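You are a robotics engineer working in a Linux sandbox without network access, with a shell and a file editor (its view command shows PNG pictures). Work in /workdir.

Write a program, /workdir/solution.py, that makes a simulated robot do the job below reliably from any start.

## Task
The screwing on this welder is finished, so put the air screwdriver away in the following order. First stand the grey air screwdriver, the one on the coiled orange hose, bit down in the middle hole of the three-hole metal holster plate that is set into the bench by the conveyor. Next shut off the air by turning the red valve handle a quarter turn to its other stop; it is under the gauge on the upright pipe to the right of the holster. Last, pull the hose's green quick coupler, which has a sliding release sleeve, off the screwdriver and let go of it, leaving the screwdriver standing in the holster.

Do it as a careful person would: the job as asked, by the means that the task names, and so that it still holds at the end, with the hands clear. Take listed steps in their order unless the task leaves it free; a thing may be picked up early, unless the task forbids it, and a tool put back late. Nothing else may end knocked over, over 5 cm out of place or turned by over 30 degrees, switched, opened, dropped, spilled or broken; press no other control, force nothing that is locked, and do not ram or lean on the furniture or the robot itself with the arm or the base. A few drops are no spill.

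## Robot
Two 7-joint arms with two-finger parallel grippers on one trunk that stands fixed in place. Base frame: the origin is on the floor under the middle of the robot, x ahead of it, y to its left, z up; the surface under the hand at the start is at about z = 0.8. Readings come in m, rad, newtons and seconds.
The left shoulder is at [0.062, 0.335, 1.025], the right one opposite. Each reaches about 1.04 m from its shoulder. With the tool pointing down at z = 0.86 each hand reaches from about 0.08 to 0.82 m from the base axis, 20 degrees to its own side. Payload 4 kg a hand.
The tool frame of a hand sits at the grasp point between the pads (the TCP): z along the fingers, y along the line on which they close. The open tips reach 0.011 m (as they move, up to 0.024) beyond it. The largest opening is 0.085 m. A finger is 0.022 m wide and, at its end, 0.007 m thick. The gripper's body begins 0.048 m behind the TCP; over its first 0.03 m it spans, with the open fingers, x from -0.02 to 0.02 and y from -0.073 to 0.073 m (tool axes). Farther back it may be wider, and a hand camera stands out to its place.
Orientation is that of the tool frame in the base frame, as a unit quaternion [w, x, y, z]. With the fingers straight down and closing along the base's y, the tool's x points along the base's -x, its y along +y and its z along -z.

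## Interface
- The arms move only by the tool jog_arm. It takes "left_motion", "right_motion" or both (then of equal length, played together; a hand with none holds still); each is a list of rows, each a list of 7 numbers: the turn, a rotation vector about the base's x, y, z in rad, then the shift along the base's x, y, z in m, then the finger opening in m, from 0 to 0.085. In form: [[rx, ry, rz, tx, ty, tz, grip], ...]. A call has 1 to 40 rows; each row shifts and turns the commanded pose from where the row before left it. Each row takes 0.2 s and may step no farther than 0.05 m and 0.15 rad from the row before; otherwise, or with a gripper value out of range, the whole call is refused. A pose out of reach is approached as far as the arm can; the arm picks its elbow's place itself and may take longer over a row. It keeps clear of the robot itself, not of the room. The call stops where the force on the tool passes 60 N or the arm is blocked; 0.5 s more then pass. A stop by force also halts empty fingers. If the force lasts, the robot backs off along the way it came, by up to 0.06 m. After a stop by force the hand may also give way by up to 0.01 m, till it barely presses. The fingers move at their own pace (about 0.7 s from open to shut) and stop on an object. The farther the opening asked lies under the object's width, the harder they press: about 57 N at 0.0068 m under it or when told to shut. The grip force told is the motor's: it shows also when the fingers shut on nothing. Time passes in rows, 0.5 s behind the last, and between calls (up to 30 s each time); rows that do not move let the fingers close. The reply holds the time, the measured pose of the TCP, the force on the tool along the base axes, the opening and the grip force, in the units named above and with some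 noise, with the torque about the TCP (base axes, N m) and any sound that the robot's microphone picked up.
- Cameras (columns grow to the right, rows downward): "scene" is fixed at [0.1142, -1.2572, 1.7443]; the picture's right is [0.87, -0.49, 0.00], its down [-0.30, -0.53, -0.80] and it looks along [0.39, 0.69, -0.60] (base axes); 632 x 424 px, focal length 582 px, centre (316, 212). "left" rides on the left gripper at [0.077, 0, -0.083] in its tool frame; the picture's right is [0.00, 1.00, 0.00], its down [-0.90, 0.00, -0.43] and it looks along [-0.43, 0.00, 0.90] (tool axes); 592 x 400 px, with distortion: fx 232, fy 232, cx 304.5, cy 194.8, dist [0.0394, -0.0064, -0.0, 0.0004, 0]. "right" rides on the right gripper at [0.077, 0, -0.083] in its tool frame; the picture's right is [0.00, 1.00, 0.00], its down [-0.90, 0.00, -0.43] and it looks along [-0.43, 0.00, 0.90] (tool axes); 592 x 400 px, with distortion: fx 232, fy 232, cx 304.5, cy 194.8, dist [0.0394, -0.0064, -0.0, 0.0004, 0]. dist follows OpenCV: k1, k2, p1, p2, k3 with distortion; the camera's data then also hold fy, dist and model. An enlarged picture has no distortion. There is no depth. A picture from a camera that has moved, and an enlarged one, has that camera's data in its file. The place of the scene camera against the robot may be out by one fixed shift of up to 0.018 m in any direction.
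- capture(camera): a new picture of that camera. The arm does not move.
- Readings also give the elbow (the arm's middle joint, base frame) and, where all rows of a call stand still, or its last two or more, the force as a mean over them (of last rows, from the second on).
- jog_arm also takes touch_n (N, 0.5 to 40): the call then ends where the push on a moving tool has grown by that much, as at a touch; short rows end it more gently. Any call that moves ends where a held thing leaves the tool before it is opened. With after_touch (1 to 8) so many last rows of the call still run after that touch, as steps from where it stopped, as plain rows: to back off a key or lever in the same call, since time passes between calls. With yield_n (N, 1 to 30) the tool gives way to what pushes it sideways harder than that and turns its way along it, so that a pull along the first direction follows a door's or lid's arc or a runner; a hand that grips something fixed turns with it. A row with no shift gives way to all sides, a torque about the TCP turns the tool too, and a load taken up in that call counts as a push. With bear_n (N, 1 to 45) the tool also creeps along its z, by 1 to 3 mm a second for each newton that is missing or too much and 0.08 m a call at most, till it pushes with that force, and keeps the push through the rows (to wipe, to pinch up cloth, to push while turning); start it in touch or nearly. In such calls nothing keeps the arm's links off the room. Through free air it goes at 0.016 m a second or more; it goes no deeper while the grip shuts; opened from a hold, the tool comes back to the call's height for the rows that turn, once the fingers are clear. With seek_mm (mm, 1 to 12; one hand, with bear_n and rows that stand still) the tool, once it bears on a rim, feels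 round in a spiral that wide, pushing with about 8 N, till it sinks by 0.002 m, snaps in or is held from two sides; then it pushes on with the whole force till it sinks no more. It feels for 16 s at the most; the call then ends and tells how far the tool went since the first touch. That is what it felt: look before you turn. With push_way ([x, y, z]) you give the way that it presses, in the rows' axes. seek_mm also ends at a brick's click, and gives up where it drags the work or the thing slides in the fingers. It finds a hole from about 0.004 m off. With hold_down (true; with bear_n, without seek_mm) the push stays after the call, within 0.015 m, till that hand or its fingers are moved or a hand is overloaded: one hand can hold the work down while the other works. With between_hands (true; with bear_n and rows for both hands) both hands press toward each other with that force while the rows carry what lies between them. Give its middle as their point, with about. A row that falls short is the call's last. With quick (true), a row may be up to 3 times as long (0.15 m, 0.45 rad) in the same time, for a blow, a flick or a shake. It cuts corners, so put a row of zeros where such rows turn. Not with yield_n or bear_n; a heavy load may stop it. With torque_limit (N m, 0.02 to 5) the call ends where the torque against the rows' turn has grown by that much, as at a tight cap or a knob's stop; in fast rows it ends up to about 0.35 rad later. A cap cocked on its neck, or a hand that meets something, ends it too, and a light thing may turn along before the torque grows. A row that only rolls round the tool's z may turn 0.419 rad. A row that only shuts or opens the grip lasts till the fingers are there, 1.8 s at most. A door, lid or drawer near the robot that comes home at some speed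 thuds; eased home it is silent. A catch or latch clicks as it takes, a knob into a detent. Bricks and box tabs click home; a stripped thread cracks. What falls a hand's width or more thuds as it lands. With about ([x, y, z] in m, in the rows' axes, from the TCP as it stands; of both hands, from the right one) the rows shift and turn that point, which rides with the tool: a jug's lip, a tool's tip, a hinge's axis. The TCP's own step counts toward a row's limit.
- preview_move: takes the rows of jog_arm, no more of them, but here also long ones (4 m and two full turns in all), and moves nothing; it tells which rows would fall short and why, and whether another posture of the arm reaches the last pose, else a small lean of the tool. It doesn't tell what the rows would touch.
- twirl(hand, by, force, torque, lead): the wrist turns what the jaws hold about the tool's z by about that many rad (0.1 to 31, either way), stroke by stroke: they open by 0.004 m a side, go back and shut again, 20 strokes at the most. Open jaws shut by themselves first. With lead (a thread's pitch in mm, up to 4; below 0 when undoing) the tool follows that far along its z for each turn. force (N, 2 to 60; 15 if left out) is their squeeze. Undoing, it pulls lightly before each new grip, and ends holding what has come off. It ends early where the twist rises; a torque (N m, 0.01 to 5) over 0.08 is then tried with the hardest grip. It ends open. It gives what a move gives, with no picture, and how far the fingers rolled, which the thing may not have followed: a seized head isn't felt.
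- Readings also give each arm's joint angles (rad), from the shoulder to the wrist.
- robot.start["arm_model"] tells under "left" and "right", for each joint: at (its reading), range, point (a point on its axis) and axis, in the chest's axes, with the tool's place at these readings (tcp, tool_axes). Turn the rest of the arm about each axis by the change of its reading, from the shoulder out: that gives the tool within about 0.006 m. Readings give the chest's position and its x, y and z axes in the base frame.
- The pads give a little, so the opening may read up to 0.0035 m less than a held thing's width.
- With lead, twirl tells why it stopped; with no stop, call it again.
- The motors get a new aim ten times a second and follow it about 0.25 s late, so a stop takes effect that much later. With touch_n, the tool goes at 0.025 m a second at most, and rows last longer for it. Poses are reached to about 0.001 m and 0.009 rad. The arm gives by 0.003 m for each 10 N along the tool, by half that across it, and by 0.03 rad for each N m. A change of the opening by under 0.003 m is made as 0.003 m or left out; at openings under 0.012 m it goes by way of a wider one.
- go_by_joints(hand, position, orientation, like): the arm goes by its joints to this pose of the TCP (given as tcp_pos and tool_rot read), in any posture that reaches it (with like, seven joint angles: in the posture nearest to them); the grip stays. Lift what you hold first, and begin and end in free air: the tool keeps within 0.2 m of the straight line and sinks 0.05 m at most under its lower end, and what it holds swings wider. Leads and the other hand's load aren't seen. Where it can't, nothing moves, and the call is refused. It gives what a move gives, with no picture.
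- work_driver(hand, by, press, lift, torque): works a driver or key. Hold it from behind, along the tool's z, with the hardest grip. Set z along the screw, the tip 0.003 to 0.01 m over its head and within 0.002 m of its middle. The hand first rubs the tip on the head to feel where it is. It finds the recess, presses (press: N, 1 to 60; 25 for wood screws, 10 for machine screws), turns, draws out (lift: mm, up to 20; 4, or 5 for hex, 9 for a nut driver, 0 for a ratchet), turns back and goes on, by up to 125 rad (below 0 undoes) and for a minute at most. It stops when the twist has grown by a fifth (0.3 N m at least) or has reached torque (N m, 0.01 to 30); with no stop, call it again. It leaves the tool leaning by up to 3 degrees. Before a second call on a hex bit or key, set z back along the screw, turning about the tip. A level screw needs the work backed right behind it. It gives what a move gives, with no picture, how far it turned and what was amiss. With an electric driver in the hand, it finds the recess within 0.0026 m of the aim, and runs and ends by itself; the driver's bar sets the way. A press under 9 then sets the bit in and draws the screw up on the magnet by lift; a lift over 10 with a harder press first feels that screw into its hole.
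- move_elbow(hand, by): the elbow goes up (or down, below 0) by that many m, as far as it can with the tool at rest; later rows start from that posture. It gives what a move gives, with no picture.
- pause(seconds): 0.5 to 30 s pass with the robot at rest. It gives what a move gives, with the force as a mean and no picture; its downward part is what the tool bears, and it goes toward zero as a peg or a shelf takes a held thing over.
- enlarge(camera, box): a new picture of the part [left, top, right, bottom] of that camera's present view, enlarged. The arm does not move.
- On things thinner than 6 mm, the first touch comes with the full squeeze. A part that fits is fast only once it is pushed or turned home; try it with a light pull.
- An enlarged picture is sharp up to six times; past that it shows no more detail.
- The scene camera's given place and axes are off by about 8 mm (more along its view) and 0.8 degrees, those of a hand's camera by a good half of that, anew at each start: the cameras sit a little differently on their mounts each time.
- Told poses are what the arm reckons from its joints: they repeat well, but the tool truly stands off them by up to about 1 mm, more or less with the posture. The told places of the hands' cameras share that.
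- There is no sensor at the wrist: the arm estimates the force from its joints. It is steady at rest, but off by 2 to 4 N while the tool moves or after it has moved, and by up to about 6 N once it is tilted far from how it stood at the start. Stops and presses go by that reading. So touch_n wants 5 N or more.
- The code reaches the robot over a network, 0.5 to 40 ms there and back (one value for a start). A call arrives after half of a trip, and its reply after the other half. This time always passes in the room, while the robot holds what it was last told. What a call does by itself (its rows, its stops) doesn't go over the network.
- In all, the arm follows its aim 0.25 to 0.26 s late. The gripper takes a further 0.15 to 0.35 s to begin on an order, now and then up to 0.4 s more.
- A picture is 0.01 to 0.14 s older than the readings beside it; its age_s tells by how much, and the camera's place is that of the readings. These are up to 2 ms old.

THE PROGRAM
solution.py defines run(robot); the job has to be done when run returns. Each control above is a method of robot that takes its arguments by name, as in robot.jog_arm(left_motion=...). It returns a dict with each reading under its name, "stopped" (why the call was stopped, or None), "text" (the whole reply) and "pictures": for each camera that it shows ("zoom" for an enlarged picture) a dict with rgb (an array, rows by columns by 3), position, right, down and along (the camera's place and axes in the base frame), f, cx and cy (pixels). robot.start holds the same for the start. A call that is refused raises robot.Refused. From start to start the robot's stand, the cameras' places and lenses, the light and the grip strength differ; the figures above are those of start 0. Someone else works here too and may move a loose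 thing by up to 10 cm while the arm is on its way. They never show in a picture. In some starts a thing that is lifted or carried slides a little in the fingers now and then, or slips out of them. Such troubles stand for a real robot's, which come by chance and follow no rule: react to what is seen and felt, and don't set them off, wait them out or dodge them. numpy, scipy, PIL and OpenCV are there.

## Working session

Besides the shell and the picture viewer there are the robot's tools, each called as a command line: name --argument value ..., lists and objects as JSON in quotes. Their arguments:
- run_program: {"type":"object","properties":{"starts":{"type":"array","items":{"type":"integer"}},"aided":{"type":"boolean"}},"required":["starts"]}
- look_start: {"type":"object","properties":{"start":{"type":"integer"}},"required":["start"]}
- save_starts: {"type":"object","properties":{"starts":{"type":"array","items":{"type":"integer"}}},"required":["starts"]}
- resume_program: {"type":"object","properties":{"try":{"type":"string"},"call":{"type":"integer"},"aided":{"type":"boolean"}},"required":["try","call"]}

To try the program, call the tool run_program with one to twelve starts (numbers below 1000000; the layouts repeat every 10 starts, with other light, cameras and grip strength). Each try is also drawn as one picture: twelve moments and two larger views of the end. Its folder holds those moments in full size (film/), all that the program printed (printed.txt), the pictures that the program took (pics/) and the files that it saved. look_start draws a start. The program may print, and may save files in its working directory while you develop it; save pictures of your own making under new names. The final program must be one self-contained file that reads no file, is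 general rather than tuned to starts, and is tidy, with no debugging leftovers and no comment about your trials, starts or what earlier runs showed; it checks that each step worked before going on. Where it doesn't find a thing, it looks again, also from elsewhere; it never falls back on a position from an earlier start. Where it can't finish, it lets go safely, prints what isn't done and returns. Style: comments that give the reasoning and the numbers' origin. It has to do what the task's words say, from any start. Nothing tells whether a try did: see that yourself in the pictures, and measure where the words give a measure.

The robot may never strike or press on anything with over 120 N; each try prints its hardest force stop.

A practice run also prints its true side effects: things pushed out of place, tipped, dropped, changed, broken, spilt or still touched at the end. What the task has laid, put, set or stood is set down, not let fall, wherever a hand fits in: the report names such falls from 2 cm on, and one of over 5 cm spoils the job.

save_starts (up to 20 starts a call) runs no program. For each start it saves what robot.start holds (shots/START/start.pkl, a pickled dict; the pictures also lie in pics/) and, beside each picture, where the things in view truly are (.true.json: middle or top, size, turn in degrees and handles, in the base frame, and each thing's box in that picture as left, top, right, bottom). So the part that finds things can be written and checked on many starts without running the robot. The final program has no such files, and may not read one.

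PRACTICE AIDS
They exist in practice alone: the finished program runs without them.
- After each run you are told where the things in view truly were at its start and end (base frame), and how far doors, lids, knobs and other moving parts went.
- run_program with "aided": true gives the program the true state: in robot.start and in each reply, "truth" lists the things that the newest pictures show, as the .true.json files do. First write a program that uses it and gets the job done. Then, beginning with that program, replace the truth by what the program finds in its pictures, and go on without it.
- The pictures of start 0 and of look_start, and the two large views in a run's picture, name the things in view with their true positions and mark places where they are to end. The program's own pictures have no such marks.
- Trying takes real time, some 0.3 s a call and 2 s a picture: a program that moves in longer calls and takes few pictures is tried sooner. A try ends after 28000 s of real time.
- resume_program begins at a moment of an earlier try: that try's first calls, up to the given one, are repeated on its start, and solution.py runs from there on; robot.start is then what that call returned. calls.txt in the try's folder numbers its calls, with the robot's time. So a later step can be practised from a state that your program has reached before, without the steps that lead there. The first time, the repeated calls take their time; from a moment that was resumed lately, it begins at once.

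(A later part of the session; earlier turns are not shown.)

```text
start 6634: the program ran to its end; ended at 195 s after 97 calls; force stops 0; side effects: none; picture: runs/023_start6634/film.png
truly, at the start (base frame, m): air screwdriver middle [0.74, -0.081, 0.819], turned 23.0 degrees; red air valve middle [0.586, -0.603, 0.94], turned to 90.0 degrees (shut 0.0, open 90.0); green quick coupler middle [0.787, -0.18, 0.818], turned 23.0 degrees; first spare panel arc force wire connector middle [0.277, -0.535, 1.054], turned -136.0 degrees; first spare panel lamp wire connector middle [0.26, -0.488, 1.009], turned -117.0 degrees; first spare panel arc force twisted wires middle [0.265, -0.55, 1.018]; first spare panel lamp twisted wires middle [0.257, -0.522, 1.002]; first spare panel meter twisted wires middle [0.29, -0.61, 1.044]; first spare panel current twisted wires middle [0.231, -0.566, 1.015]; first spare panel current wire connector middle [0.227, -0.602, 1.022], turned -109.0 degrees; first spare panel meter wire connector middle [0.367, -0.687, 1.06], turned 164.0 degrees; bare chassis fan rotor middle [0.434, -0.526, 0.923], turned to -0.0 degrees (shut 0.0, open 360.0); brass nut middle [0.54, 0.43, 0.807], turned -80.0 degrees; hex bolt middle [0.545, 0.445, 0.808], turned -109.0 degrees; hex bolt middle [0.56, 0.425, 0.808], turned -74.0 degrees; front panel middle [0.23, -0.562, 0.905], turned -90.0 degrees
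truly, at the end (base frame, m): air screwdriver middle [0.622, -0.399, 0.835], turned 121.0 degrees; driver holster top [0.62, -0.395, 0.755], turned -90.0 degrees; red air valve middle [0.586, -0.65, 0.987], turned to -0.0 degrees (shut 0.0, open 90.0); green quick coupler middle [0.766, -0.138, 0.813], turned -16.0 degrees; first spare panel arc force wire connector middle [0.277, -0.535, 1.054], turned -136.0 degrees; first spare panel meter twisted wires middle [0.29, -0.61, 1.044]; bare chassis fan rotor middle [0.434, -0.526, 0.923], turned to -0.0 degrees (shut 0.0, open 360.0); gauge needle middle [0.587, -0.654, 1.092], turned to 0.0 degrees (shut 0.0, open 163.0); driver direction switch middle [0.612, -0.374, 0.89], turned to 0.0 degrees (shut 0.0, open 90.0); sleeved lead connector middle [0.612, 0.289, 0.803], turned 163.0 degrees; hex bolt middle [0.56, 0.425, 0.808], turned -74.0 degrees; brass nut middle [0.54, 0.43, 0.807], turned -80.0 degrees; spade terminal middle [0.607, 0.362, 0.803], turned 135.0 degrees; fan rotor middle [0.806, 0.273, 0.923], turned to -0.0 degrees (shut 0.0, open 360.0); hex bolt middle [0.545, 0.445, 0.808], turned -109.0 degrees; red bolt tray middle [0.569, 0.438, 0.811], turned -91.0 degrees
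truly, parts that move: red air valve turns from 0 (shut) to 90 (open) degrees: 90 at the start, -0 to 90 on the way, -0 at the end; bare chassis fan rotor turns from 0 (shut) to 360 (open) degrees: -0 at the start, -0 to -0 on the way, -0 at the end; bare chassis breaker toggle turns from -25 (shut) to 25 (open) degrees: -25 at the start, -25 to -25 on the way, -25 at the end; gauge needle turns from 0 (shut) to 163 (open) degrees: 162 at the start, -0 to 162 on the way, 0 at the end; fan rotor turns from 0 (shut) to 360 (open) degrees: -0 at the start, -0 to -0 on the way, -0 at the end; right pallet stop turns from 0 (shut) to 175 (open) degrees: -0 at the start, -0 to -0 on the way, -0 at the end; coupler sleeve slides from 0 (shut) to 4 (open) mm: -0 at the start, -0 to 4 on the way, -0 at the end; driver direction switch turns from 0 (shut) to 90 (open) degrees: 0 at the start, 0 to 0 on the way, 0 at the end
Done: finding the holster and the valve.
Done: standing the screwdriver in the holster.
Done: shutting off the air.
Done: pulling off the coupler.

start 7745: the program ran to its end; ended at 185 s after 93 calls; force stops 0; side effects: none; picture: runs/023_start7745/film.png
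truly, at the start (base frame, m): air screwdriver middle [0.74, -0.131, 0.819], turned 23.0 degrees; driver holster top [0.62, -0.445, 0.755], turned -90.0 degrees; red air valve middle [0.586, -0.653, 0.94], turned to 90.0 degrees (shut 0.0, open 90.0); green quick coupler middle [0.787, -0.23, 0.818], turned 23.0 degrees; first spare panel arc force wire connector middle [0.277, -0.585, 1.054], turned -136.0 degrees; first spare panel lamp wire connector middle [0.26, -0.538, 1.009], turned -117.0 degrees; first spare panel lamp twisted wires middle [0.257, -0.572, 1.002]; first spare panel arc force twisted wires middle [0.265, -0.6, 1.018]; first spare panel meter twisted wires middle [0.29, -0.66, 1.044]; first spare panel current twisted wires middle [0.231, -0.616, 1.015]; bare chassis fan rotor middle [0.434, -0.576, 0.923], turned to -0.0 degrees (shut 0.0, open 360.0); first spare panel arc force knob middle [0.264, -0.632, 0.96], turned to 0.0 degrees (shut -135.0, open 135.0); brass nut middle [0.54, 0.38, 0.807], turned -80.0 degrees; hex bolt middle [0.545, 0.395, 0.808], turned -109.0 degrees; hex bolt middle [0.56, 0.375, 0.808], turned -74.0 degrees; brass nut middle [0.569, 0.403, 0.807], turned 172.0 degrees
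truly, at the end (base frame, m): air screwdriver middle [0.621, -0.449, 0.835], turned 120.0 degrees; driver holster top [0.62, -0.445, 0.755], turned -90.0 degrees; red air valve middle [0.586, -0.7, 0.987], turned to -0.0 degrees (shut 0.0, open 90.0); green quick coupler middle [0.766, -0.189, 0.813], turned -15.0 degrees; first spare panel arc force wire connector middle [0.277, -0.585, 1.054], turned -136.0 degrees; first spare panel lamp wire connector middle [0.26, -0.538, 1.009], turned -117.0 degrees; first spare panel lamp twisted wires middle [0.257, -0.572, 1.002]; first spare panel arc force twisted wires middle [0.265, -0.6, 1.018]; bare chassis fan rotor middle [0.434, -0.576, 0.923], turned to -0.0 degrees (shut 0.0, open 360.0); first spare panel meter twisted wires middle [0.29, -0.66, 1.044]; brass nut middle [0.54, 0.38, 0.807], turned -80.0 degrees; hex bolt middle [0.56, 0.375, 0.808], turned -74.0 degrees; hex bolt middle [0.545, 0.395, 0.808], turned -109.0 degrees; first spare panel current twisted wires middle [0.231, -0.616, 1.015]; red bolt tray middle [0.569, 0.388, 0.811], turned -91.0 degrees; driver direction switch middle [0.611, -0.424, 0.89], turned to 0.0 degrees (shut 0.0, open 90.0)
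truly, parts that move: red air valve turns from 0 (shut) to 90 (open) degrees: 90 at the start, -0 to 90 on the way, -0 at the end; bare chassis fan rotor turns from 0 (shut) to 360 (open) degrees: -0 at the start, -0 to -0 on the way, -0 at the end; first spare panel arc force knob turns from -135 (shut) to 135 (open) degrees: 0 at the start, 0 to 0 on the way, 0 at the end; bare chassis breaker toggle turns from -25 (shut) to 25 (open) degrees: -25 at the start, -25 to -25 on the way, -25 at the end; gauge needle turns from 0 (shut) to 163 (open) degrees: 162 at the start, -0 to 162 on the way, -0 at the end; right pallet stop turns from 0 (shut) to 175 (open) degrees: -0 at the start, -0 to -0 on the way, -0 at the end; coupler sleeve slides from 0 (shut) to 4 (open) mm: -0 at the start, -0 to 4 on the way, -0 at the end; driver direction switch turns from 0 (shut) to 90 (open) degrees: 0 at the start, 0 to 0 on the way, 0 at the end
Done: finding the holster and the valve.
Done: standing the screwdriver in the holster.
Done: shutting off the air.
Done: pulling off the coupler.

start 8856: the program ran to its end; ended at 184 s after 91 calls; force stops 0; side effects: none; picture: runs/023_start8856/film.png
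truly, at the start (base frame, m): air screwdriver middle [0.74, -0.181, 0.819], turned 23.0 degrees; red air valve middle [0.586, -0.703, 0.94], turned to 90.0 degrees (shut 0.0, open 90.0); green quick coupler middle [0.788, -0.28, 0.818], turned 23.0 degrees; first spare panel arc force wire connector middle [0.278, -0.635, 1.054], turned -136.0 degrees; first spare panel lamp wire connector middle [0.26, -0.588, 1.009], turned -117.0 degrees; first spare panel arc force twisted wires middle [0.265, -0.649, 1.018]; first spare panel lamp twisted wires middle [0.257, -0.622, 1.002]; first spare panel meter twisted wires middle [0.29, -0.71, 1.044]; bare chassis fan rotor middle [0.434, -0.626, 0.923], turned to -0.0 degrees (shut 0.0, open 360.0); first spare panel meter wire connector middle [0.367, -0.787, 1.06], turned 164.0 degrees; first spare panel arc force knob middle [0.264, -0.682, 0.96], turned to 0.0 degrees (shut -135.0, open 135.0); bare chassis breaker toggle middle [0.435, -0.601, 0.838], turned to -25.0 degrees (shut -25.0, open 25.0); front panel middle [0.23, -0.662, 0.905], turned -90.0 degrees; bare chassis middle [0.428, -0.76, 0.91], turned -90.0 degrees; hex bolt middle [0.545, 0.345, 0.808], turned -109.0 degrees; brass nut middle [0.54, 0.33, 0.807], turned -80.0 degrees
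truly, at the end (base frame, m): air screwdriver middle [0.622, -0.498, 0.835], turned 116.0 degrees; driver holster top [0.62, -0.495, 0.755], turned -90.0 degrees; red air valve middle [0.586, -0.75, 0.987], turned to -0.0 degrees (shut 0.0, open 90.0); green quick coupler middle [0.769, -0.24, 0.813], turned -16.0 degrees; brass nut middle [0.54, 0.33, 0.807], turned -80.0 degrees; hex bolt middle [0.545, 0.345, 0.808], turned -109.0 degrees; hex bolt middle [0.56, 0.325, 0.808], turned -74.0 degrees; red bolt tray middle [0.569, 0.338, 0.811], turned -91.0 degrees; hex bolt middle [0.58, 0.346, 0.808], turned 155.0 degrees; brass nut middle [0.569, 0.353, 0.807], turned 172.0 degrees; hex bolt middle [0.595, 0.335, 0.808], turned 149.0 degrees; first spare panel lamp twisted wires middle [0.257, -0.622, 1.002]; spade terminal middle [0.607, 0.263, 0.803], turned 135.0 degrees; driver direction switch middle [0.614, -0.473, 0.89], turned to 0.0 degrees (shut 0.0, open 90.0); bare chassis fan rotor middle [0.434, -0.626, 0.923], turned to -0.0 degrees (shut 0.0, open 360.0); sleeved lead connector middle [0.611, 0.189, 0.803], turned 163.0 degrees
truly, parts that move: red air valve turns from 0 (shut) to 90 (open) degrees: 90 at the start, -0 to 90 on the way, -0 at the end; bare chassis fan rotor turns from 0 (shut) to 360 (open) degrees: -0 at the start, -0 to -0 on the way, -0 at the end; first spare panel arc force knob turns from -135 (shut) to 135 (open) degrees: 0 at the start, 0 to 0 on the way, 0 at the end; bare chassis breaker toggle turns from -25 (shut) to 25 (open) degrees: -25 at the start, -25 to -25 on the way, -25 at the end; fan rotor turns from 0 (shut) to 360 (open) degrees: -0 at the start, -0 to -0 on the way, -0 at the end; right pallet stop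 turns from 0 (shut) to 175 (open) degrees: -0 at the start, -0 to -0 on the way, -0 at the end; coupler sleeve slides from 0 (shut) to 4 (open) mm: -0 at the start, -0 to 4 on the way, -0 at the end; driver direction switch turns from 0 (shut) to 90 (open) degrees: 0 at the start, 0 to 0 on the way, 0 at the end
Done: finding the holster and the valve.
Done: standing the screwdriver in the holster.
Done: shutting off the air.
Done: pulling off the coupler.

start 9967: the program ran to its end; ended at 234 s after 117 calls; force stops 0; side effects: none; picture: runs/023_start9967/film.png
truly, at the start (base frame, m): air screwdriver middle [0.74, -0.081, 0.819], turned 23.0 degrees; red air valve middle [0.586, -0.603, 0.94], turned to 90.0 degrees (shut 0.0, open 90.0); green quick coupler middle [0.788, -0.18, 0.818], turned 23.0 degrees; first spare panel arc force wire connector middle [0.278, -0.535, 1.054], turned -136.0 degrees; first spare panel lamp wire connector middle [0.26, -0.488, 1.009], turned -117.0 degrees; first spare panel arc force twisted wires middle [0.265, -0.549, 1.018]; first spare panel lamp twisted wires middle [0.257, -0.522, 1.002]; first spare panel meter twisted wires middle [0.29, -0.61, 1.044]; first spare panel current twisted wires middle [0.231, -0.566, 1.015]; first spare panel current wire connector middle [0.227, -0.602, 1.022], turned -109.0 degrees; first spare panel meter wire connector middle [0.367, -0.687, 1.06], turned 164.0 degrees; first spare panel arc force knob middle [0.264, -0.582, 0.96], turned to 0.0 degrees (shut -135.0, open 135.0); first spare panel current knob middle [0.197, -0.582, 0.96], turned to 0.0 degrees (shut -135.0, open 135.0); bare chassis fan rotor middle [0.434, -0.526, 0.923],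 turned to -0.0 degrees (shut 0.0, open 360.0); front panel middle [0.23, -0.562, 0.905], turned -90.0 degrees; brass nut middle [0.54, 0.43, 0.807], turned -80.0 degrees
truly, at the end (base frame, m): air screwdriver middle [0.618, -0.398, 0.835], turned 105.0 degrees; red air valve middle [0.586, -0.65, 0.987], turned to 0.0 degrees (shut 0.0, open 90.0); green quick coupler middle [0.763, -0.129, 0.813], turned -17.0 degrees; first spare panel lamp wire connector middle [0.26, -0.488, 1.009], turned -117.0 degrees; first spare panel lamp twisted wires middle [0.257, -0.522, 1.002]; first spare panel arc force twisted wires middle [0.265, -0.549, 1.018]; first spare panel meter twisted wires middle [0.29, -0.61, 1.044]; bare chassis fan rotor middle [0.434, -0.526, 0.923], turned to -0.0 degrees (shut 0.0, open 360.0); first spare panel current twisted wires middle [0.231, -0.566, 1.015]; gauge needle middle [0.588, -0.654, 1.092], turned to 0.0 degrees (shut 0.0, open 163.0); first spare panel arc force knob middle [0.264, -0.582, 0.96], turned to 0.0 degrees (shut -135.0, open 135.0); driver direction switch middle [0.615, -0.371, 0.89], turned to 0.0 degrees (shut 0.0, open 90.0); sleeved lead connector middle [0.611, 0.289, 0.803], turned 163.0 degrees; hex bolt middle [0.56, 0.425, 0.808], turned -74.0 degrees; brass nut middle [0.54, 0.43, 0.807], turned -80.0 degrees; fan rotor middle [0.805, 0.274, 0.923], turned to -0.0 degrees (shut 0.0, open 360.0)
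truly, parts that move: red air valve turns from 0 (shut) to 90 (open) degrees: 90 at the start, 0 to 90 on the way, 0 at the end; first spare panel arc force knob turns from -135 (shut) to 135 (open) degrees: 0 at the start, 0 to 0 on the way, 0 at the end; first spare panel current knob turns from -135 (shut) to 135 (open) degrees: 0 at the start, 0 to 0 on the way, 0 at the end; bare chassis fan rotor turns from 0 (shut) to 360 (open) degrees: -0 at the start, -0 to -0 on the way, -0 at the end; gauge needle turns from 0 (shut) to 163 (open) degrees: 162 at the start, 0 to 162 on the way, 0 at the end; fan rotor turns from 0 (shut) to 360 (open) degrees: -0 at the start, -0 to -0 on the way, -0 at the end; bare chassis breaker toggle turns from -25 (shut) to 25 (open) degrees: -25 at the start, -25 to -25 on the way, -25 at the end; right pallet stop turns from 0 (shut) to 175 (open) degrees: -0 at the start, -0 to -0 on the way, -0 at the end
Done: finding the holster and the valve.
Done: standing the screwdriver in the holster.
Done: shutting off the air.
Done: pulling off the coupler.

start 10078: the program ran to its end; ended at 215 s after 98 calls; force stops 0; side effects: none; picture: runs/023_start10078/film.png
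truly, at the start (base frame, m): air screwdriver middle [0.74, -0.131, 0.819], turned 23.0 degrees; red air valve middle [0.586, -0.653, 0.94], turned to 90.0 degrees (shut 0.0, open 90.0); green quick coupler middle [0.787, -0.23, 0.818], turned 23.0 degrees; first spare panel arc force wire connector middle [0.277, -0.585, 1.054], turned -136.0 degrees; first spare panel lamp wire connector middle [0.26, -0.538, 1.009], turned -117.0 degrees; first spare panel lamp twisted wires middle [0.257, -0.572, 1.002]; first spare panel arc force twisted wires middle [0.265, -0.6, 1.018]; first spare panel current twisted wires middle [0.231, -0.616, 1.015]; first spare panel meter twisted wires middle [0.29, -0.66, 1.044]; first spare panel current wire connector middle [0.227, -0.652, 1.022], turned -109.0 degrees; first spare panel arc force knob middle [0.264, -0.632, 0.96], turned to 0.0 degrees (shut -135.0, open 135.0); bare chassis fan rotor middle [0.434, -0.576, 0.923], turned to -0.0 degrees (shut 0.0, open 360.0); first spare panel meter wire connector middle [0.367, -0.737, 1.06], turned 164.0 degrees; first spare panel current knob middle [0.197, -0.632, 0.96], turned to 0.0 degrees (shut -135.0, open 135.0); front panel middle [0.23, -0.612, 0.905], turned -90.0 degrees; current knob middle [0.787, -0.096, 0.96], turned to 0.0 degrees (shut -135.0, open 135.0)
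truly, at the end (base frame, m): air screwdriver middle [0.621, -0.446, 0.835], turned 93.0 degrees; driver holster top [0.62, -0.445, 0.755], turned -90.0 degrees; red air valve middle [0.586, -0.7, 0.987], turned to 0.1 degrees (shut 0.0, open 90.0); green quick coupler middle [0.766, -0.182, 0.813], turned -19.0 degrees; first spare panel lamp twisted wires middle [0.257, -0.572, 1.002]; bare chassis fan rotor middle [0.434, -0.576, 0.923], turned to -0.0 degrees (shut 0.0, open 360.0); first spare panel meter twisted wires middle [0.29, -0.66, 1.044]; brass nut middle [0.54, 0.38, 0.807], turned -80.0 degrees; hex bolt middle [0.56, 0.375, 0.808], turned -74.0 degrees; first spare panel current twisted wires middle [0.231, -0.616, 1.015]; hex bolt middle [0.545, 0.395, 0.808], turned -109.0 degrees; red bolt tray middle [0.569, 0.388, 0.811], turned -91.0 degrees; hex bolt middle [0.58, 0.396, 0.808], turned 155.0 degrees; hex bolt middle [0.595, 0.385, 0.808], turned 149.0 degrees; spade terminal middle [0.607, 0.313, 0.803], turned 135.0 degrees; driver direction switch middle [0.624, -0.419, 0.89], turned to 0.0 degrees (shut 0.0, open 90.0)
truly, parts that move: red air valve turns from 0 (shut) to 90 (open) degrees: 90 at the start, 0 to 90 on the way, 0.1 at the end; first spare panel arc force knob turns from -135 (shut) to 135 (open) degrees: 0 at the start, 0 to 0 on the way, 0 at the end; bare chassis fan rotor turns from 0 (shut) to 360 (open) degrees: -0 at the start, -0 to -0 on the way, -0 at the end; first spare panel current knob turns from -135 (shut) to 135 (open) degrees: 0 at the start, 0 to 0 on the way, 0 at the end; current knob turns from -135 (shut) to 135 (open) degrees: 0 at the start, 0 to 0 on the way, 0 at the end; bare chassis breaker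 toggle turns from -25 (shut) to 25 (open) degrees: -25 at the start, -25 to -25 on the way, -25 at the end; gauge needle turns from 0 (shut) to 163 (open) degrees: 162 at the start, 0 to 162 on the way, 0.1 at the end; right pallet stop turns from 0 (shut) to 175 (open) degrees: -0 at the start, -0 to -0 on the way, -0 at the end
Done: finding the holster and the valve.
Done: standing the screwdriver in the holster.
Done: shutting off the air.
Done: pulling off the coupler.

start 21189: the program ran to its end; ended at 197 s after 95 calls; force stops 0; side effects: none; picture: runs/023_start21189/film.png
truly, at the start (base frame, m): air screwdriver middle [0.74, -0.081, 0.819], turned 23.0 degrees; red air valve middle [0.586, -0.603, 0.94], turned to 90.0 degrees (shut 0.0, open 90.0); green quick coupler middle [0.787, -0.18, 0.818], turned 23.0 degrees; bare chassis fan rotor middle [0.434, -0.526, 0.923], turned to -0.0 degrees (shut 0.0, open 360.0); first spare panel meter twisted wires middle [0.29, -0.61, 1.044]; bare chassis breaker toggle middle [0.435, -0.501, 0.838], turned to -25.0 degrees (shut -25.0, open 25.0); bare chassis middle [0.428, -0.66, 0.91], turned -90.0 degrees; front panel middle [0.23, -0.562, 0.905], turned -90.0 degrees; connector housing middle [0.578, -0.22, 0.808], turned -25.0 degrees; capacitor board middle [0.23, -0.73, 0.825], turned -87.0 degrees; connector housing middle [0.612, -0.22, 0.808], turned -60.0 degrees; red connector tray middle [0.595, -0.202, 0.811], turned -88.0 degrees; connector housing middle [0.578, -0.186, 0.808], turned -56.0 degrees
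truly, at the end (base frame, m): air screwdriver middle [0.622, -0.398, 0.835], turned 120.0 degrees; driver holster top [0.62, -0.395, 0.755], turned -90.0 degrees; red air valve middle [0.586, -0.65, 0.987], turned to 0.0 degrees (shut 0.0, open 90.0); green quick coupler middle [0.773, -0.133, 0.813], turned -19.0 degrees; first spare panel lamp wire connector middle [0.26, -0.488, 1.009], turned -117.0 degrees; first spare panel lamp twisted wires middle [0.257, -0.522, 1.002]; first spare panel meter twisted wires middle [0.29, -0.61, 1.044]; bare chassis fan rotor middle [0.434, -0.526, 0.923], turned to -0.0 degrees (shut 0.0, open 360.0); first spare panel current twisted wires middle [0.231, -0.566, 1.015]; gauge needle middle [0.587, -0.654, 1.092], turned to 0.0 degrees (shut 0.0, open 163.0); driver direction switch middle [0.612, -0.373, 0.89], turned to 0.0 degrees (shut 0.0, open 90.0); sleeved lead connector middle [0.612, 0.289, 0.803], turned 163.0 degrees; hex bolt middle [0.56, 0.425, 0.808], turned -74.0 degrees; brass nut middle [0.54, 0.43, 0.807], turned -80.0 degrees; spade terminal middle [0.608, 0.362, 0.803], turned 135.0 degrees; fan rotor middle [0.806, 0.273, 0.923], turned to -0.0 degrees (shut 0.0, open 360.0)
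truly, parts that move: red air valve turns from 0 (shut) to 90 (open) degrees: 90 at the start, -0 to 90 on the way, 0 at the end; bare chassis fan rotor turns from 0 (shut) to 360 (open) degrees: -0 at the start, -0 to -0 on the way, -0 at the end; bare chassis breaker toggle turns from -25 (shut) to 25 (open) degrees: -25 at the start, -25 to -25 on the way, -25 at the end; gauge needle turns from 0 (shut) to 163 (open) degrees: 162 at the start, -0 to 162 on the way, 0 at the end; fan rotor turns from 0 (shut) to 360 (open) degrees: -0 at the start, -0 to -0 on the way, -0 at the end; right pallet stop turns from 0 (shut) to 175 (open) degrees: -0 at the start, -0 to -0 on the way, -0 at the end; coupler sleeve slides from 0 (shut) to 4 (open) mm: -0 at the start, -0 to 4 on the way, -0 at the end; driver direction switch turns from 0 (shut) to 90 (open) degrees: 0 at the start, 0 to 0 on the way, 0 at the end
Done: finding the holster and the valve.
Done: standing the screwdriver in the holster.
Done: shutting off the air.
Done: pulling off the coupler.

start 32290: the program ran to its end; ended at 201 s after 94 calls; force stops 0; side effects: none; picture: runs/023_start32290/film.png
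truly, at the start (base frame, m): air screwdriver middle [0.74, -0.181, 0.819], turned 23.0 degrees; red air valve middle [0.586, -0.703, 0.94], turned to 90.0 degrees (shut 0.0, open 90.0); green quick coupler middle [0.788, -0.28, 0.818], turned 23.0 degrees; first spare panel lamp wire connector middle [0.26, -0.588, 1.009], turned -117.0 degrees; first spare panel arc force wire connector middle [0.278, -0.635, 1.054], turned -136.0 degrees; first spare panel lamp twisted wires middle [0.257, -0.622, 1.002]; first spare panel arc force twisted wires middle [0.265, -0.649, 1.018]; first spare panel current twisted wires middle [0.231, -0.666, 1.015]; bare chassis fan rotor middle [0.434, -0.626, 0.923], turned to -0.0 degrees (shut 0.0, open 360.0); first spare panel meter twisted wires middle [0.29, -0.71, 1.044]; first spare panel arc force knob middle [0.264, -0.682, 0.96], turned to 0.0 degrees (shut -135.0, open 135.0); current knob middle [0.787, -0.146, 0.96], turned to 0.0 degrees (shut -135.0, open 135.0); bare chassis breaker toggle middle [0.435, -0.601, 0.838], turned to -25.0 degrees (shut -25.0, open 25.0); current twisted wires middle [0.82, -0.128, 1.015]; driver bit middle [0.694, -0.064, 0.818], slid to 0.0 (shut 0.0, open 0.003); current wire connector middle [0.819, -0.164, 1.022], turned -105.0 degrees
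truly, at the end (base frame, m): air screwdriver middle [0.621, -0.497, 0.835], turned 93.0 degrees; driver holster top [0.62, -0.495, 0.755], turned -90.0 degrees; red air valve middle [0.586, -0.75, 0.987], turned to -0.0 degrees (shut 0.0, open 90.0); green quick coupler middle [0.768, -0.236, 0.813], turned -17.0 degrees; first spare panel lamp wire connector middle [0.26, -0.588, 1.009], turned -117.0 degrees; first spare panel arc force wire connector middle [0.278, -0.635, 1.054], turned -136.0 degrees; brass nut middle [0.54, 0.33, 0.807], turned -80.0 degrees; hex bolt middle [0.545, 0.345, 0.808], turned -109.0 degrees; hex bolt middle [0.56, 0.325, 0.808], turned -74.0 degrees; red bolt tray middle [0.569, 0.338, 0.811], turned -91.0 degrees; hex bolt middle [0.58, 0.346, 0.808], turned 155.0 degrees; brass nut middle [0.569, 0.353, 0.807], turned 172.0 degrees; hex bolt middle [0.595, 0.335, 0.808], turned 149.0 degrees; first spare panel lamp twisted wires middle [0.257, -0.622, 1.002]; first spare panel arc force twisted wires middle [0.265, -0.649, 1.018]; spade terminal middle [0.608, 0.262, 0.803], turned 134.0 degrees
truly, parts that move: red air valve turns from 0 (shut) to 90 (open) degrees: 90 at the start, -0 to 90 on the way, -0 at the end; bare chassis fan rotor turns from 0 (shut) to 360 (open) degrees: -0 at the start, -0 to -0 on the way, -0 at the end; first spare panel arc force knob turns from -135 (shut) to 135 (open) degrees: 0 at the start, 0 to 0 on the way, 0 at the end; current knob turns from -135 (shut) to 135 (open) degrees: 0 at the start, 0 to 0 on the way, 0 at the end; bare chassis breaker toggle turns from -25 (shut) to 25 (open) degrees: -25 at the start, -25 to -25 on the way, -25 at the end; driver bit slides from 0 (shut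) to 3 (open) mm: 0 at the start, 0 to 0 on the way, -0 at the end; right pallet stop turns from 0 (shut) to 175 (open) degrees: -0 at the start, -0 to -0 on the way, -0 at the end; coupler sleeve slides from 0 (shut) to 4 (open) mm: -0 at the start, -0 to 4 on the way, -0 at the end
Done: finding the holster and the valve.
Done: standing the screwdriver in the holster.
Done: shutting off the air.
Done: pulling off the coupler.

start 43305: the program ran to its end; ended at 198 s after 96 calls; force stops 0; side effects: none; picture: runs/023_start43305/film.png
truly, at the start (base frame, m): air screwdriver middle [0.74, -0.131, 0.819], turned 23.0 degrees; driver holster top [0.62, -0.445, 0.755], turned -90.0 degrees; red air valve middle [0.586, -0.653, 0.94], turned to 90.0 degrees (shut 0.0, open 90.0); green quick coupler middle [0.787, -0.23, 0.818], turned 23.0 degrees; first spare panel arc force wire connector middle [0.277, -0.585, 1.054], turned -136.0 degrees; first spare panel lamp wire connector middle [0.26, -0.538, 1.009], turned -117.0 degrees; first spare panel arc force twisted wires middle [0.265, -0.6, 1.018]; first spare panel lamp twisted wires middle [0.257, -0.572, 1.002]; first spare panel meter twisted wires middle [0.29, -0.66, 1.044]; bare chassis fan rotor middle [0.434, -0.576, 0.923], turned to -0.0 degrees (shut 0.0, open 360.0); bare chassis breaker toggle middle [0.435, -0.551, 0.838], turned to -25.0 degrees (shut -25.0, open 25.0); bare chassis middle [0.428, -0.71, 0.91], turned -90.0 degrees; front panel middle [0.23, -0.612, 0.905], turned -90.0 degrees; current knob middle [0.787, -0.096, 0.96], turned to 0.0 degrees (shut -135.0, open 135.0); current wire connector middle [0.819, -0.114, 1.022], turned -105.0 degrees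; current twisted wires middle [0.82, -0.078, 1.015]
truly, at the end (base frame, m): air screwdriver middle [0.622, -0.448, 0.835], turned 112.0 degrees; driver holster top [0.62, -0.445, 0.755], turned -90.0 degrees; red air valve middle [0.586, -0.7, 0.987], turned to -0.0 degrees (shut 0.0, open 90.0); green quick coupler middle [0.766, -0.188, 0.813], turned -16.0 degrees; first spare panel lamp twisted wires middle [0.257, -0.572, 1.002]; first spare panel arc force twisted wires middle [0.265, -0.6, 1.018]; bare chassis fan rotor middle [0.434, -0.576, 0.923], turned to -0.0 degrees (shut 0.0, open 360.0); first spare panel meter twisted wires middle [0.29, -0.66, 1.044]; brass nut middle [0.54, 0.38, 0.807], turned -80.0 degrees; hex bolt middle [0.56, 0.375, 0.808], turned -74.0 degrees; first spare panel current twisted wires middle [0.231, -0.616, 1.015]; hex bolt middle [0.545, 0.395, 0.808], turned -109.0 degrees; red bolt tray middle [0.569, 0.388, 0.811], turned -91.0 degrees; driver direction switch middle [0.616, -0.422, 0.89], turned to 0.0 degrees (shut 0.0, open 90.0); hex bolt middle [0.58, 0.396, 0.808], turned 155.0 degrees; hex bolt middle [0.595, 0.385, 0.808], turned 149.0 degrees
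truly, parts that move: red air valve turns from 0 (shut) to 90 (open) degrees: 90 at the start, -0 to 90 on the way, -0 at the end; bare chassis fan rotor turns from 0 (shut) to 360 (open) degrees: -0 at the start, -0 to -0 on the way, -0 at the end; bare chassis breaker toggle turns from -25 (shut) to 25 (open) degrees: -25 at the start, -25 to -25 on the way, -25 at the end; current knob turns from -135 (shut) to 135 (open) degrees: 0 at the start, 0 to 0 on the way, 0 at the end; gauge needle turns from 0 (shut) to 163 (open) degrees: 162 at the start, -0 to 162 on the way, -0 at the end; right pallet stop turns from 0 (shut) to 175 (open) degrees: -0 at the start, -0 to -0 on the way, -0 at the end; coupler sleeve slides from 0 (shut) to 4 (open) mm: -0 at the start, -0 to 4 on the way, -0 at the end; driver direction switch turns from 0 (shut) to 90 (open) degrees: 0 at the start, 0 to 0 on the way, 0 at the end
Done: finding the holster and the valve.
Done: standing the screwdriver in the holster.
Done: shutting off the air.
Done: pulling off the coupler.

start 54416: the program ran to its end; ended at 196 s after 91 calls; force stops 0; side effects: none; picture: runs/023_start54416/film.png
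truly, at the start (base frame, m): air screwdriver middle [0.74, -0.181, 0.819], turned 23.0 degrees; driver holster top [0.62, -0.495, 0.755], turned -90.0 degrees; red air valve middle [0.586, -0.703, 0.94], turned to 90.0 degrees (shut 0.0, open 90.0); green quick coupler middle [0.788, -0.28, 0.818], turned 23.0 degrees; first spare panel lamp wire connector middle [0.26, -0.588, 1.009], turned -117.0 degrees; first spare panel arc force wire connector middle [0.278, -0.635, 1.054], turned -136.0 degrees; first spare panel lamp twisted wires middle [0.257, -0.622, 1.002]; first spare panel arc force twisted wires middle [0.265, -0.649, 1.018]; first spare panel current twisted wires middle [0.231, -0.666, 1.015]; first spare panel meter twisted wires middle [0.29, -0.71, 1.044]; bare chassis fan rotor middle [0.434, -0.626, 0.923], turned to -0.0 degrees (shut 0.0, open 360.0); first spare panel current wire connector middle [0.227, -0.702, 1.022], turned -109.0 degrees; first spare panel arc force knob middle [0.264, -0.682, 0.96], turned to 0.0 degrees (shut -135.0, open 135.0); first spare panel current knob middle [0.197, -0.682, 0.96], turned to 0.0 degrees (shut -135.0, open 135.0); first spare panel meter wire connector middle [0.367, -0.787, 1.06], turned 164.0 degrees; bare chassis breaker toggle middle [0.435, -0.601, 0.838], turned to -25.0 degrees (shut -25.0, open 25.0)
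truly, at the end (base frame, m): air screwdriver middle [0.622, -0.497, 0.835], turned 112.0 degrees; driver holster top [0.62, -0.495, 0.755], turned -90.0 degrees; red air valve middle [0.586, -0.75, 0.987], turned to 0.0 degrees (shut 0.0, open 90.0); green quick coupler middle [0.765, -0.236, 0.813], turned -16.0 degrees; brass nut middle [0.54, 0.33, 0.807], turned -80.0 degrees; hex bolt middle [0.545, 0.345, 0.808], turned -109.0 degrees; hex bolt middle [0.56, 0.325, 0.808], turned -74.0 degrees; red bolt tray middle [0.569, 0.338, 0.811], turned -91.0 degrees; hex bolt middle [0.58, 0.346, 0.808], turned 155.0 degrees; brass nut middle [0.569, 0.353, 0.807], turned 172.0 degrees; hex bolt middle [0.595, 0.335, 0.808], turned 149.0 degrees; first spare panel lamp twisted wires middle [0.257, -0.622, 1.002]; first spare panel arc force twisted wires middle [0.265, -0.649, 1.018]; spade terminal middle [0.607, 0.263, 0.803], turned 135.0 degrees; driver direction switch middle [0.615, -0.471, 0.89], turned to 0.0 degrees (shut 0.0, open 90.0); bare chassis fan rotor middle [0.434, -0.626, 0.923], turned to -0.0 degrees (shut 0.0, open 360.0)
truly, parts that move: red air valve turns from 0 (shut) to 90 (open) degrees: 90 at the start, -0 to 90 on the way, 0 at the end; bare chassis fan rotor turns from 0 (shut) to 360 (open) degrees: -0 at the start, -0 to -0 on the way, -0 at the end; first spare panel arc force knob turns from -135 (shut) to 135 (open) degrees: 0 at the start, 0 to 0 on the way, 0 at the end; first spare panel current knob turns from -135 (shut) to 135 (open) degrees: 0 at the start, 0 to 0 on the way, 0 at the end; bare chassis breaker toggle turns from -25 (shut) to 25 (open) degrees: -25 at the start, -25 to -25 on the way, -25 at the end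; right pallet stop turns from 0 (shut) to 175 (open) degrees: -0 at the start, -0 to -0 on the way, -0 at the end; driver direction switch turns from 0 (shut) to 90 (open) degrees: 0 at the start, 0 to 0 on the way, 0 at the end; coupler sleeve slides from 0 (shut) to 4 (open) mm: -0 at the start, -0 to 4 on the way, -0 at the end
Done: finding the holster and the valve.
Done: standing the screwdriver in the holster.
Done: shutting off the air.
Done: pulling off the coupler.
```

```bash
cd /workdir; for s in 5523 9967 10078 4412; do echo "== $s"; awk '{k=$4; sub("jog_arm","j",k); sub("capture","c",k); sub("enlarge","e",k); sub("go_by_joints","G",k); if ($1>=29) printf "%s%s ", k, (k=="j"||k=="G")? int($2):""}' runs/023_start$s/calls.txt; echo; done
python3 - <<'E'
from PIL import Image, ImageDraw
import glob
o=Image.new('RGB',(1280,1200))
for r,s in enumerate((5523,9967)):
    o.paste(Image.open(f'runs/023_start{s}/film.png').crop((0,0,1280,600)),(0,600*r))
o.save('/tmp/m.png')
E
```

```text
== 5523
j61 j63 j69 c e j72 c e j74 c e j76 j81 j98 j100 c e j103 c e j105 c e j107 j109 j110 c e j112 c e j114 j121 j122 j123 c e j127 G136 G140 j141 c e j144 j148 j150 j155 j156 j157 j159 j163 j164 c e j167 G172 j174 c e j176 j180 j182 j186 G189 j191 j195 j197 j198 j199 j200 j202 j203 j204 j205 j207 j208 j209 j213 j216 G218 j223 j226 j229 j230 j233 c c e j235 G241 
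== 9967
j49 j51 j57 c e j60 c e j62 c e j64 j69 j86 j88 c e j90 c e j92 c e j95 j97 j98 c e j100 c e j102 j107 j120 j122 j123 c e j127 G136 G141 j143 c e j145 j150 j151 j156 j158 j158 j160 j162 j164 c e j166 G171 j173 c e j174 j178 j180 j184 G187 j189 j193 j195 j197 j198 j199 j200 j201 j202 j204 j205 j207 j210 G212 j216 j220 j221 j222 j224 c c e j227 G233 
== 10078
j56 j58 j65 c e j67 c e j69 c e j72 j77 j94 j96 j98 c e j101 G110 G115 j116 c e j118 j123 j125 j129 j131 j132 j135 j137 j139 c e j141 G146 j148 c e j150 j155 j157 j161 G164 j166 j170 j172 j174 j175 j176 j177 j178 j179 j180 j182 j183 j186 j189 G192 j196 j199 j201 j203 j205 c c e j208 G214 
== 4412
j59 j61 j67 c e j70 c e j72 j79 j80 j81 c e j85 G93 G98 j99 c e j101 j106 j107 j112 j113 j114 j115 j118 j120 c e j122 G127 j129 c e j130 j134 j136 j140 G144 j145 j150 j151 j152 j154 j155 j156 j157 j158 j159 j160 j161 j162 j166 j168 G171 j176 j180 j182 j183 j185 c c e j188 G194 
```

View /tmp/m.png

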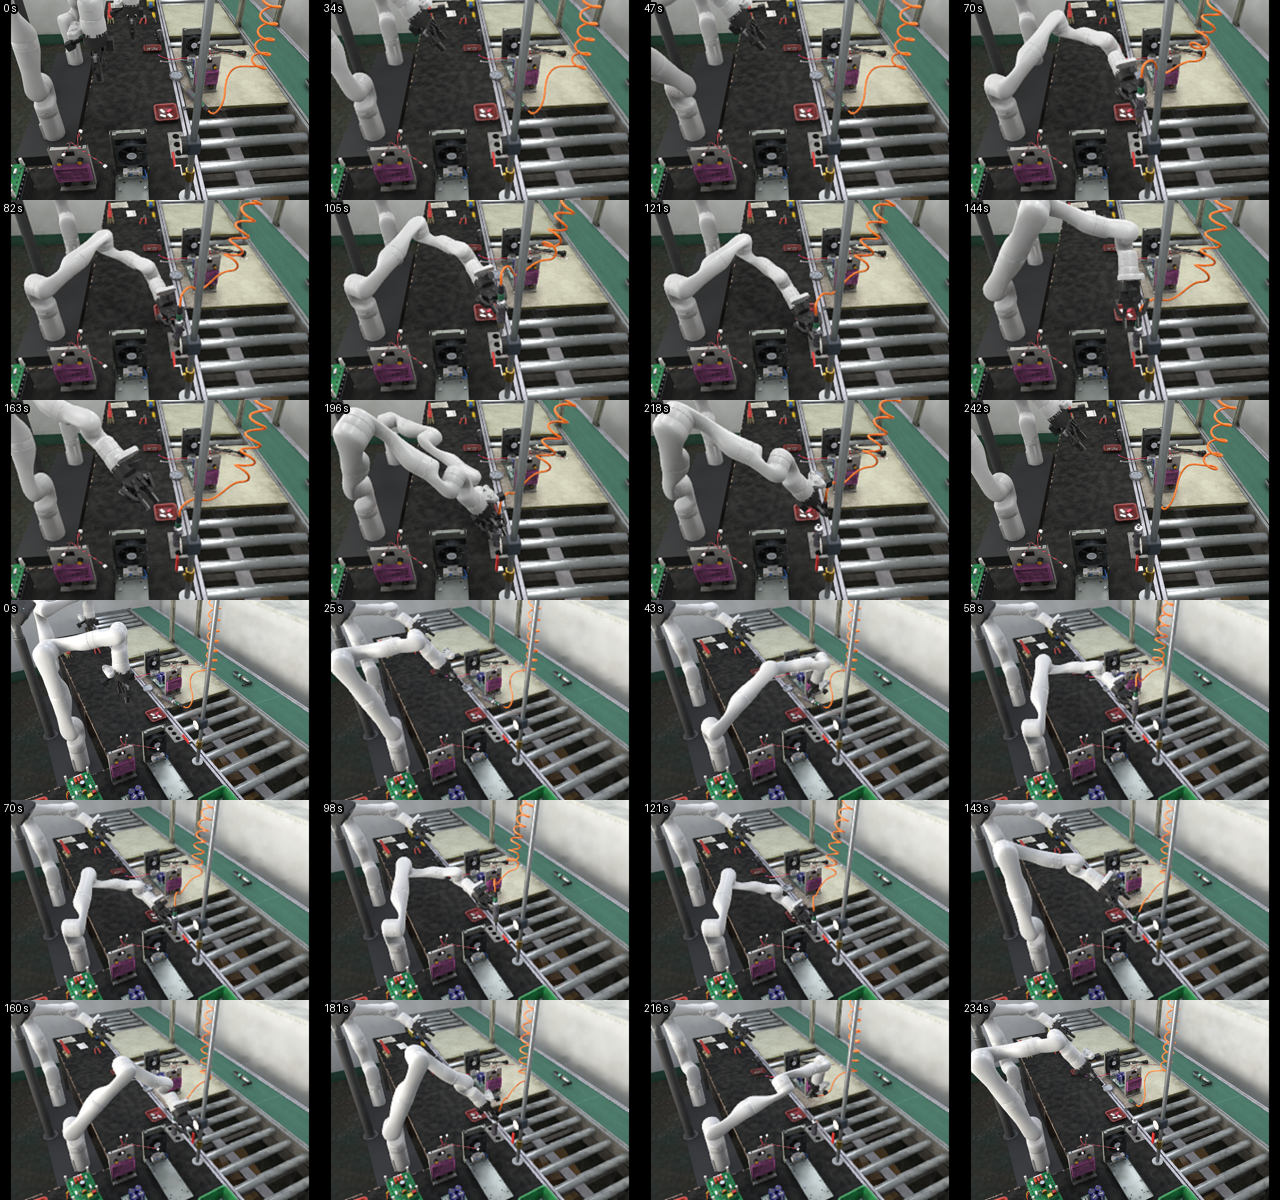

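```bash
cd /workdir; cp main.py dev/main_v4.py; cat main.py dev/hook.py > solution.py
```

```text
(no output)
```

run_program --starts '[5523,9967]' --aided true

```text
start 5523: the program ran to its end; ended at 204 s after 96 calls; force stops 0; side effects: none; picture: runs/024_start5523/film.png
truly, at the start (base frame, m): air screwdriver middle [0.74, -0.181, 0.819], turned 23.0 degrees; red air valve middle [0.586, -0.703, 0.94], turned to 90.0 degrees (shut 0.0, open 90.0); green quick coupler middle [0.787, -0.28, 0.818], turned 23.0 degrees; first spare panel arc force wire connector middle [0.277, -0.635, 1.054], turned -136.0 degrees; first spare panel lamp wire connector middle [0.26, -0.588, 1.009], turned -117.0 degrees; first spare panel lamp twisted wires middle [0.257, -0.622, 1.002]; first spare panel arc force twisted wires middle [0.265, -0.65, 1.018]; first spare panel meter twisted wires middle [0.29, -0.71, 1.044]; first spare panel current twisted wires middle [0.231, -0.666, 1.015]; first spare panel current wire connector middle [0.227, -0.702, 1.022], turned -109.0 degrees; first spare panel arc force knob middle [0.264, -0.682, 0.96], turned to 0.0 degrees (shut -135.0, open 135.0); bare chassis fan rotor middle [0.434, -0.626, 0.923], turned to -0.0 degrees (shut 0.0, open 360.0); first spare panel meter wire connector middle [0.367, -0.787, 1.06], turned 164.0 degrees; first spare panel current knob middle [0.197, -0.682, 0.96], turned to 0.0 degrees (shut -135.0, open 135.0); front panel middle [0.23, -0.662, 0.905], turned -90.0 degrees; current knob middle [0.787, -0.146, 0.96], turned to 0.0 degrees (shut -135.0, open 135.0)
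truly, at the end (base frame, m): air screwdriver middle [0.621, -0.496, 0.835], turned 113.0 degrees; driver holster top [0.62, -0.495, 0.755], turned -90.0 degrees; red air valve middle [0.586, -0.75, 0.987], turned to -0.0 degrees (shut 0.0, open 90.0); green quick coupler middle [0.768, -0.235, 0.813], turned -18.0 degrees; first spare panel arc force wire connector middle [0.277, -0.635, 1.054], turned -136.0 degrees; brass nut middle [0.54, 0.33, 0.807], turned -80.0 degrees; hex bolt middle [0.545, 0.345, 0.808], turned -109.0 degrees; hex bolt middle [0.56, 0.325, 0.808], turned -74.0 degrees; red bolt tray middle [0.569, 0.338, 0.811], turned -91.0 degrees; hex bolt middle [0.58, 0.346, 0.808], turned 155.0 degrees; brass nut middle [0.569, 0.353, 0.807], turned 172.0 degrees; hex bolt middle [0.595, 0.335, 0.808], turned 149.0 degrees; first spare panel lamp twisted wires middle [0.257, -0.622, 1.002]; first spare panel arc force twisted wires middle [0.265, -0.65, 1.018]; spade terminal middle [0.607, 0.263, 0.803], turned 135.0 degrees; driver direction switch middle [0.615, -0.47, 0.89], turned to 0.0 degrees (shut 0.0, open 90.0)
truly, parts that move: red air valve turns from 0 (shut) to 90 (open) degrees: 90 at the start, -0 to 90 on the way, -0 at the end; first spare panel arc force knob turns from -135 (shut) to 135 (open) degrees: 0 at the start, 0 to 0 on the way, 0 at the end; bare chassis fan rotor turns from 0 (shut) to 360 (open) degrees: -0 at the start, -0 to -0 on the way, -0 at the end; first spare panel current knob turns from -135 (shut) to 135 (open) degrees: 0 at the start, 0 to 0 on the way, 0 at the end; current knob turns from -135 (shut) to 135 (open) degrees: 0 at the start, 0 to 0 on the way, 0 at the end; bare chassis breaker toggle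 turns from -25 (shut) to 25 (open) degrees: -25 at the start, -25 to -25 on the way, -25 at the end; right pallet stop turns from 0 (shut) to 175 (open) degrees: -0 at the start, -0 to -0 on the way, -0 at the end; coupler sleeve slides from 0 (shut) to 4 (open) mm: -0 at the start, -0 to 4 on the way, -0 at the end

start 9967: the program ran to its end; ended at 200 s after 95 calls; force stops 0; side effects: none; picture: runs/024_start9967/film.png
truly, at the start (base frame, m): air screwdriver middle [0.74, -0.081, 0.819], turned 23.0 degrees; red air valve middle [0.586, -0.603, 0.94], turned to 90.0 degrees (shut 0.0, open 90.0); green quick coupler middle [0.788, -0.18, 0.818], turned 23.0 degrees; first spare panel arc force wire connector middle [0.278, -0.535, 1.054], turned -136.0 degrees; first spare panel lamp wire connector middle [0.26, -0.488, 1.009], turned -117.0 degrees; first spare panel arc force twisted wires middle [0.265, -0.549, 1.018]; first spare panel lamp twisted wires middle [0.257, -0.522, 1.002]; first spare panel meter twisted wires middle [0.29, -0.61, 1.044]; first spare panel current twisted wires middle [0.231, -0.566, 1.015]; first spare panel current wire connector middle [0.227, -0.602, 1.022], turned -109.0 degrees; first spare panel meter wire connector middle [0.367, -0.687, 1.06], turned 164.0 degrees; first spare panel arc force knob middle [0.264, -0.582, 0.96], turned to 0.0 degrees (shut -135.0, open 135.0); first spare panel current knob middle [0.197, -0.582, 0.96], turned to 0.0 degrees (shut -135.0, open 135.0); bare chassis fan rotor middle [0.434, -0.526, 0.923], turned to -0.0 degrees (shut 0.0, open 360.0); front panel middle [0.23, -0.562, 0.905], turned -90.0 degrees; brass nut middle [0.54, 0.43, 0.807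], turned -80.0 degrees
truly, at the end (base frame, m): air screwdriver middle [0.62, -0.396, 0.835], turned 93.0 degrees; driver holster top [0.62, -0.395, 0.755], turned -90.0 degrees; red air valve middle [0.586, -0.65, 0.987], turned to -0.0 degrees (shut 0.0, open 90.0); green quick coupler middle [0.765, -0.142, 0.813], turned -16.0 degrees; first spare panel lamp wire connector middle [0.26, -0.488, 1.009], turned -117.0 degrees; first spare panel lamp twisted wires middle [0.257, -0.522, 1.002]; first spare panel arc force twisted wires middle [0.265, -0.549, 1.018]; first spare panel meter twisted wires middle [0.29, -0.61, 1.044]; bare chassis fan rotor middle [0.434, -0.526, 0.923], turned to -0.0 degrees (shut 0.0, open 360.0); first spare panel current twisted wires middle [0.231, -0.566, 1.015]; gauge needle middle [0.588, -0.654, 1.092], turned to -0.0 degrees (shut 0.0, open 163.0); first spare panel arc force knob middle [0.264, -0.582, 0.96], turned to 0.0 degrees (shut -135.0, open 135.0); driver direction switch middle [0.623, -0.369, 0.89], turned to 0.0 degrees (shut 0.0, open 90.0); sleeved lead connector middle [0.611, 0.289, 0.803], turned 163.0 degrees; hex bolt middle [0.56, 0.425, 0.808], turned -74.0 degrees; brass nut middle [0.54, 0.43, 0.807], turned -80.0 degrees
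truly, parts that move: red air valve turns from 0 (shut) to 90 (open) degrees: 90 at the start, 0 to 90 on the way, -0 at the end; first spare panel arc force knob turns from -135 (shut) to 135 (open) degrees: 0 at the start, 0 to 0 on the way, 0 at the end; first spare panel current knob turns from -135 (shut) to 135 (open) degrees: 0 at the start, 0 to 0 on the way, 0 at the end; bare chassis fan rotor turns from 0 (shut) to 360 (open) degrees: -0 at the start, -0 to -0 on the way, -0 at the end; gauge needle turns from 0 (shut) to 163 (open) degrees: 162 at the start, 0 to 162 on the way, -0 at the end; fan rotor turns from 0 (shut) to 360 (open) degrees: -0 at the start, -0 to -0 on the way, -0 at the end; bare chassis breaker toggle turns from -25 (shut) to 25 (open) degrees: -25 at the start, -25 to -25 on the way, -25 at the end; right pallet stop turns from 0 (shut) to 175 (open) degrees: -0 at the start, -0 to -0 on the way, -0 at the end
```

```bash
cd /workdir; cp main.py solution.py; for s in 5523 9967; do sed -E "s/holster_driver\///; s/'//g; s/ +/ /g; s/array//g; s/\|j.*\|e [^[]*//; s/, \[\{.*//" runs/024_start$s/printed.txt | awk '/calibrate/{print} /pick_up\/set_grip/{p=1} /Done: standing/{p=0} p' | awk '/fit_driver/{if (n++%3) next} 1' | cut -c1-125; done
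```

```text
 > calibrate (([ 2.5, -1.3, -4. ]), ([-0.35, -0.07, 0.45]), ([ 0.6242, -0.4953, 0.7998]), 4)
29 pick_up/set_grip r 0.7512 -0.1990 0.8292 |F 0 -0 0 |w 0.0360 
30 pick_up r 0.7403 -0.2040 0.8790 |F -1 -1 -8 |w 0.0360 
31 carry r 0.6212 -0.4832 1.0283 |F -0 0 -6 |w 0.0360 
 T [0.62, -0.494, 1.007] 87.0 0 [0.625, -0.494, 1.098]
 > fit_driver (([ 0.6252, -0.4957, 1.0978]), ([ -0.7, 1.2, -57.3])
34 insert r 0.6224 -0.4832 0.9978 |F 0 0 -4 |w 0.0360 
 T [0.621, -0.494, 0.977] 88.0 2 [0.626, -0.492, 1.068]
 > fit_driver (([ 0.626 , -0.4956, 1.0672]), ([ -0.4, -0.3, -57.3])
37 insert r 0.6228 -0.4815 0.9984 |F -1 -1 -5 |w 0.0360 
38 insert r 0.6226 -0.4816 0.8917 |F 0 0 -3 |w 0.0360 [stopped in row 13 (right hand): the force on the tool changed by as mu
39 insert r 0.6229 -0.4799 0.8565 |F -1 0 -2 |w 0.0360 [the right tool went since the first touch: [0.0003, 0.0017, -0.0353],
40 insert/set_grip r 0.6224 -0.4799 0.8565 |F -1 -0 1 |w 0.0600 
41 insert r 0.5874 -0.3859 0.8868 |F -0 -0 1 |w 0.0600 
 T [0.621, -0.493, 0.835] 74.0 0 [0.625, -0.494, 0.926]
 > fit_driver (([ 0.6246, -0.4951, 0.9262]), ([ 0.8, -0.3, -57.3])
 > calibrate (([-2.5, -2.6, 6.4]), ([ 0.23, -0.27, 0.02]), ([ 0.6198, -0.3957, 0.7995]), 4)
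29 pick_up/set_grip r 0.7477 -0.0992 0.8298 |F 0 0 2 |w 0.0356 
30 pick_up r 0.7372 -0.1043 0.8781 |F 0 -1 -8 |w 0.0356 
31 carry r 0.6149 -0.3854 1.0264 |F 1 2 -4 |w 0.0356 
 T [0.616, -0.396, 1.007] 90.0 0 [0.62, -0.397, 1.098]
 > fit_driver (([ 0.6183, -0.3967, 1.0966]), ([ -0.6, 1.2, -57.3])
34 insert r 0.6161 -0.3855 0.9949 |F 2 1 -4 |w 0.0356 
 T [0.617, -0.397, 0.975] 90.0 1 [0.621, -0.396, 1.067]
 > fit_driver (([ 0.6188, -0.3951, 1.0661]), ([ 0.2, 0.4, -57.3])
37 insert r 0.6153 -0.3868 0.9941 |F 2 2 -4 |w 0.0356 
38 insert r 0.6155 -0.3867 0.8904 |F 1 0 -1 |w 0.0356 [stopped in row 12 (right hand): the force on the tool changed by as mu
39 insert r 0.6212 -0.3831 0.8548 |F 2 1 0 |w 0.0352 [the right tool went since the first touch: [0.0056, 0.0036, -0.0357], s
40 insert/set_grip r 0.6212 -0.3831 0.8548 |F 2 1 3 |w 0.0608 
41 insert r 0.5880 -0.2883 0.8850 |F -0 1 4 |w 0.0608 
 T [0.621, -0.393, 0.835] 61.0 0 [0.625, -0.395, 0.926]
 > fit_driver (([ 0.6232, -0.3963, 0.9257]), ([ -1. , 0.6, -57.3])
```

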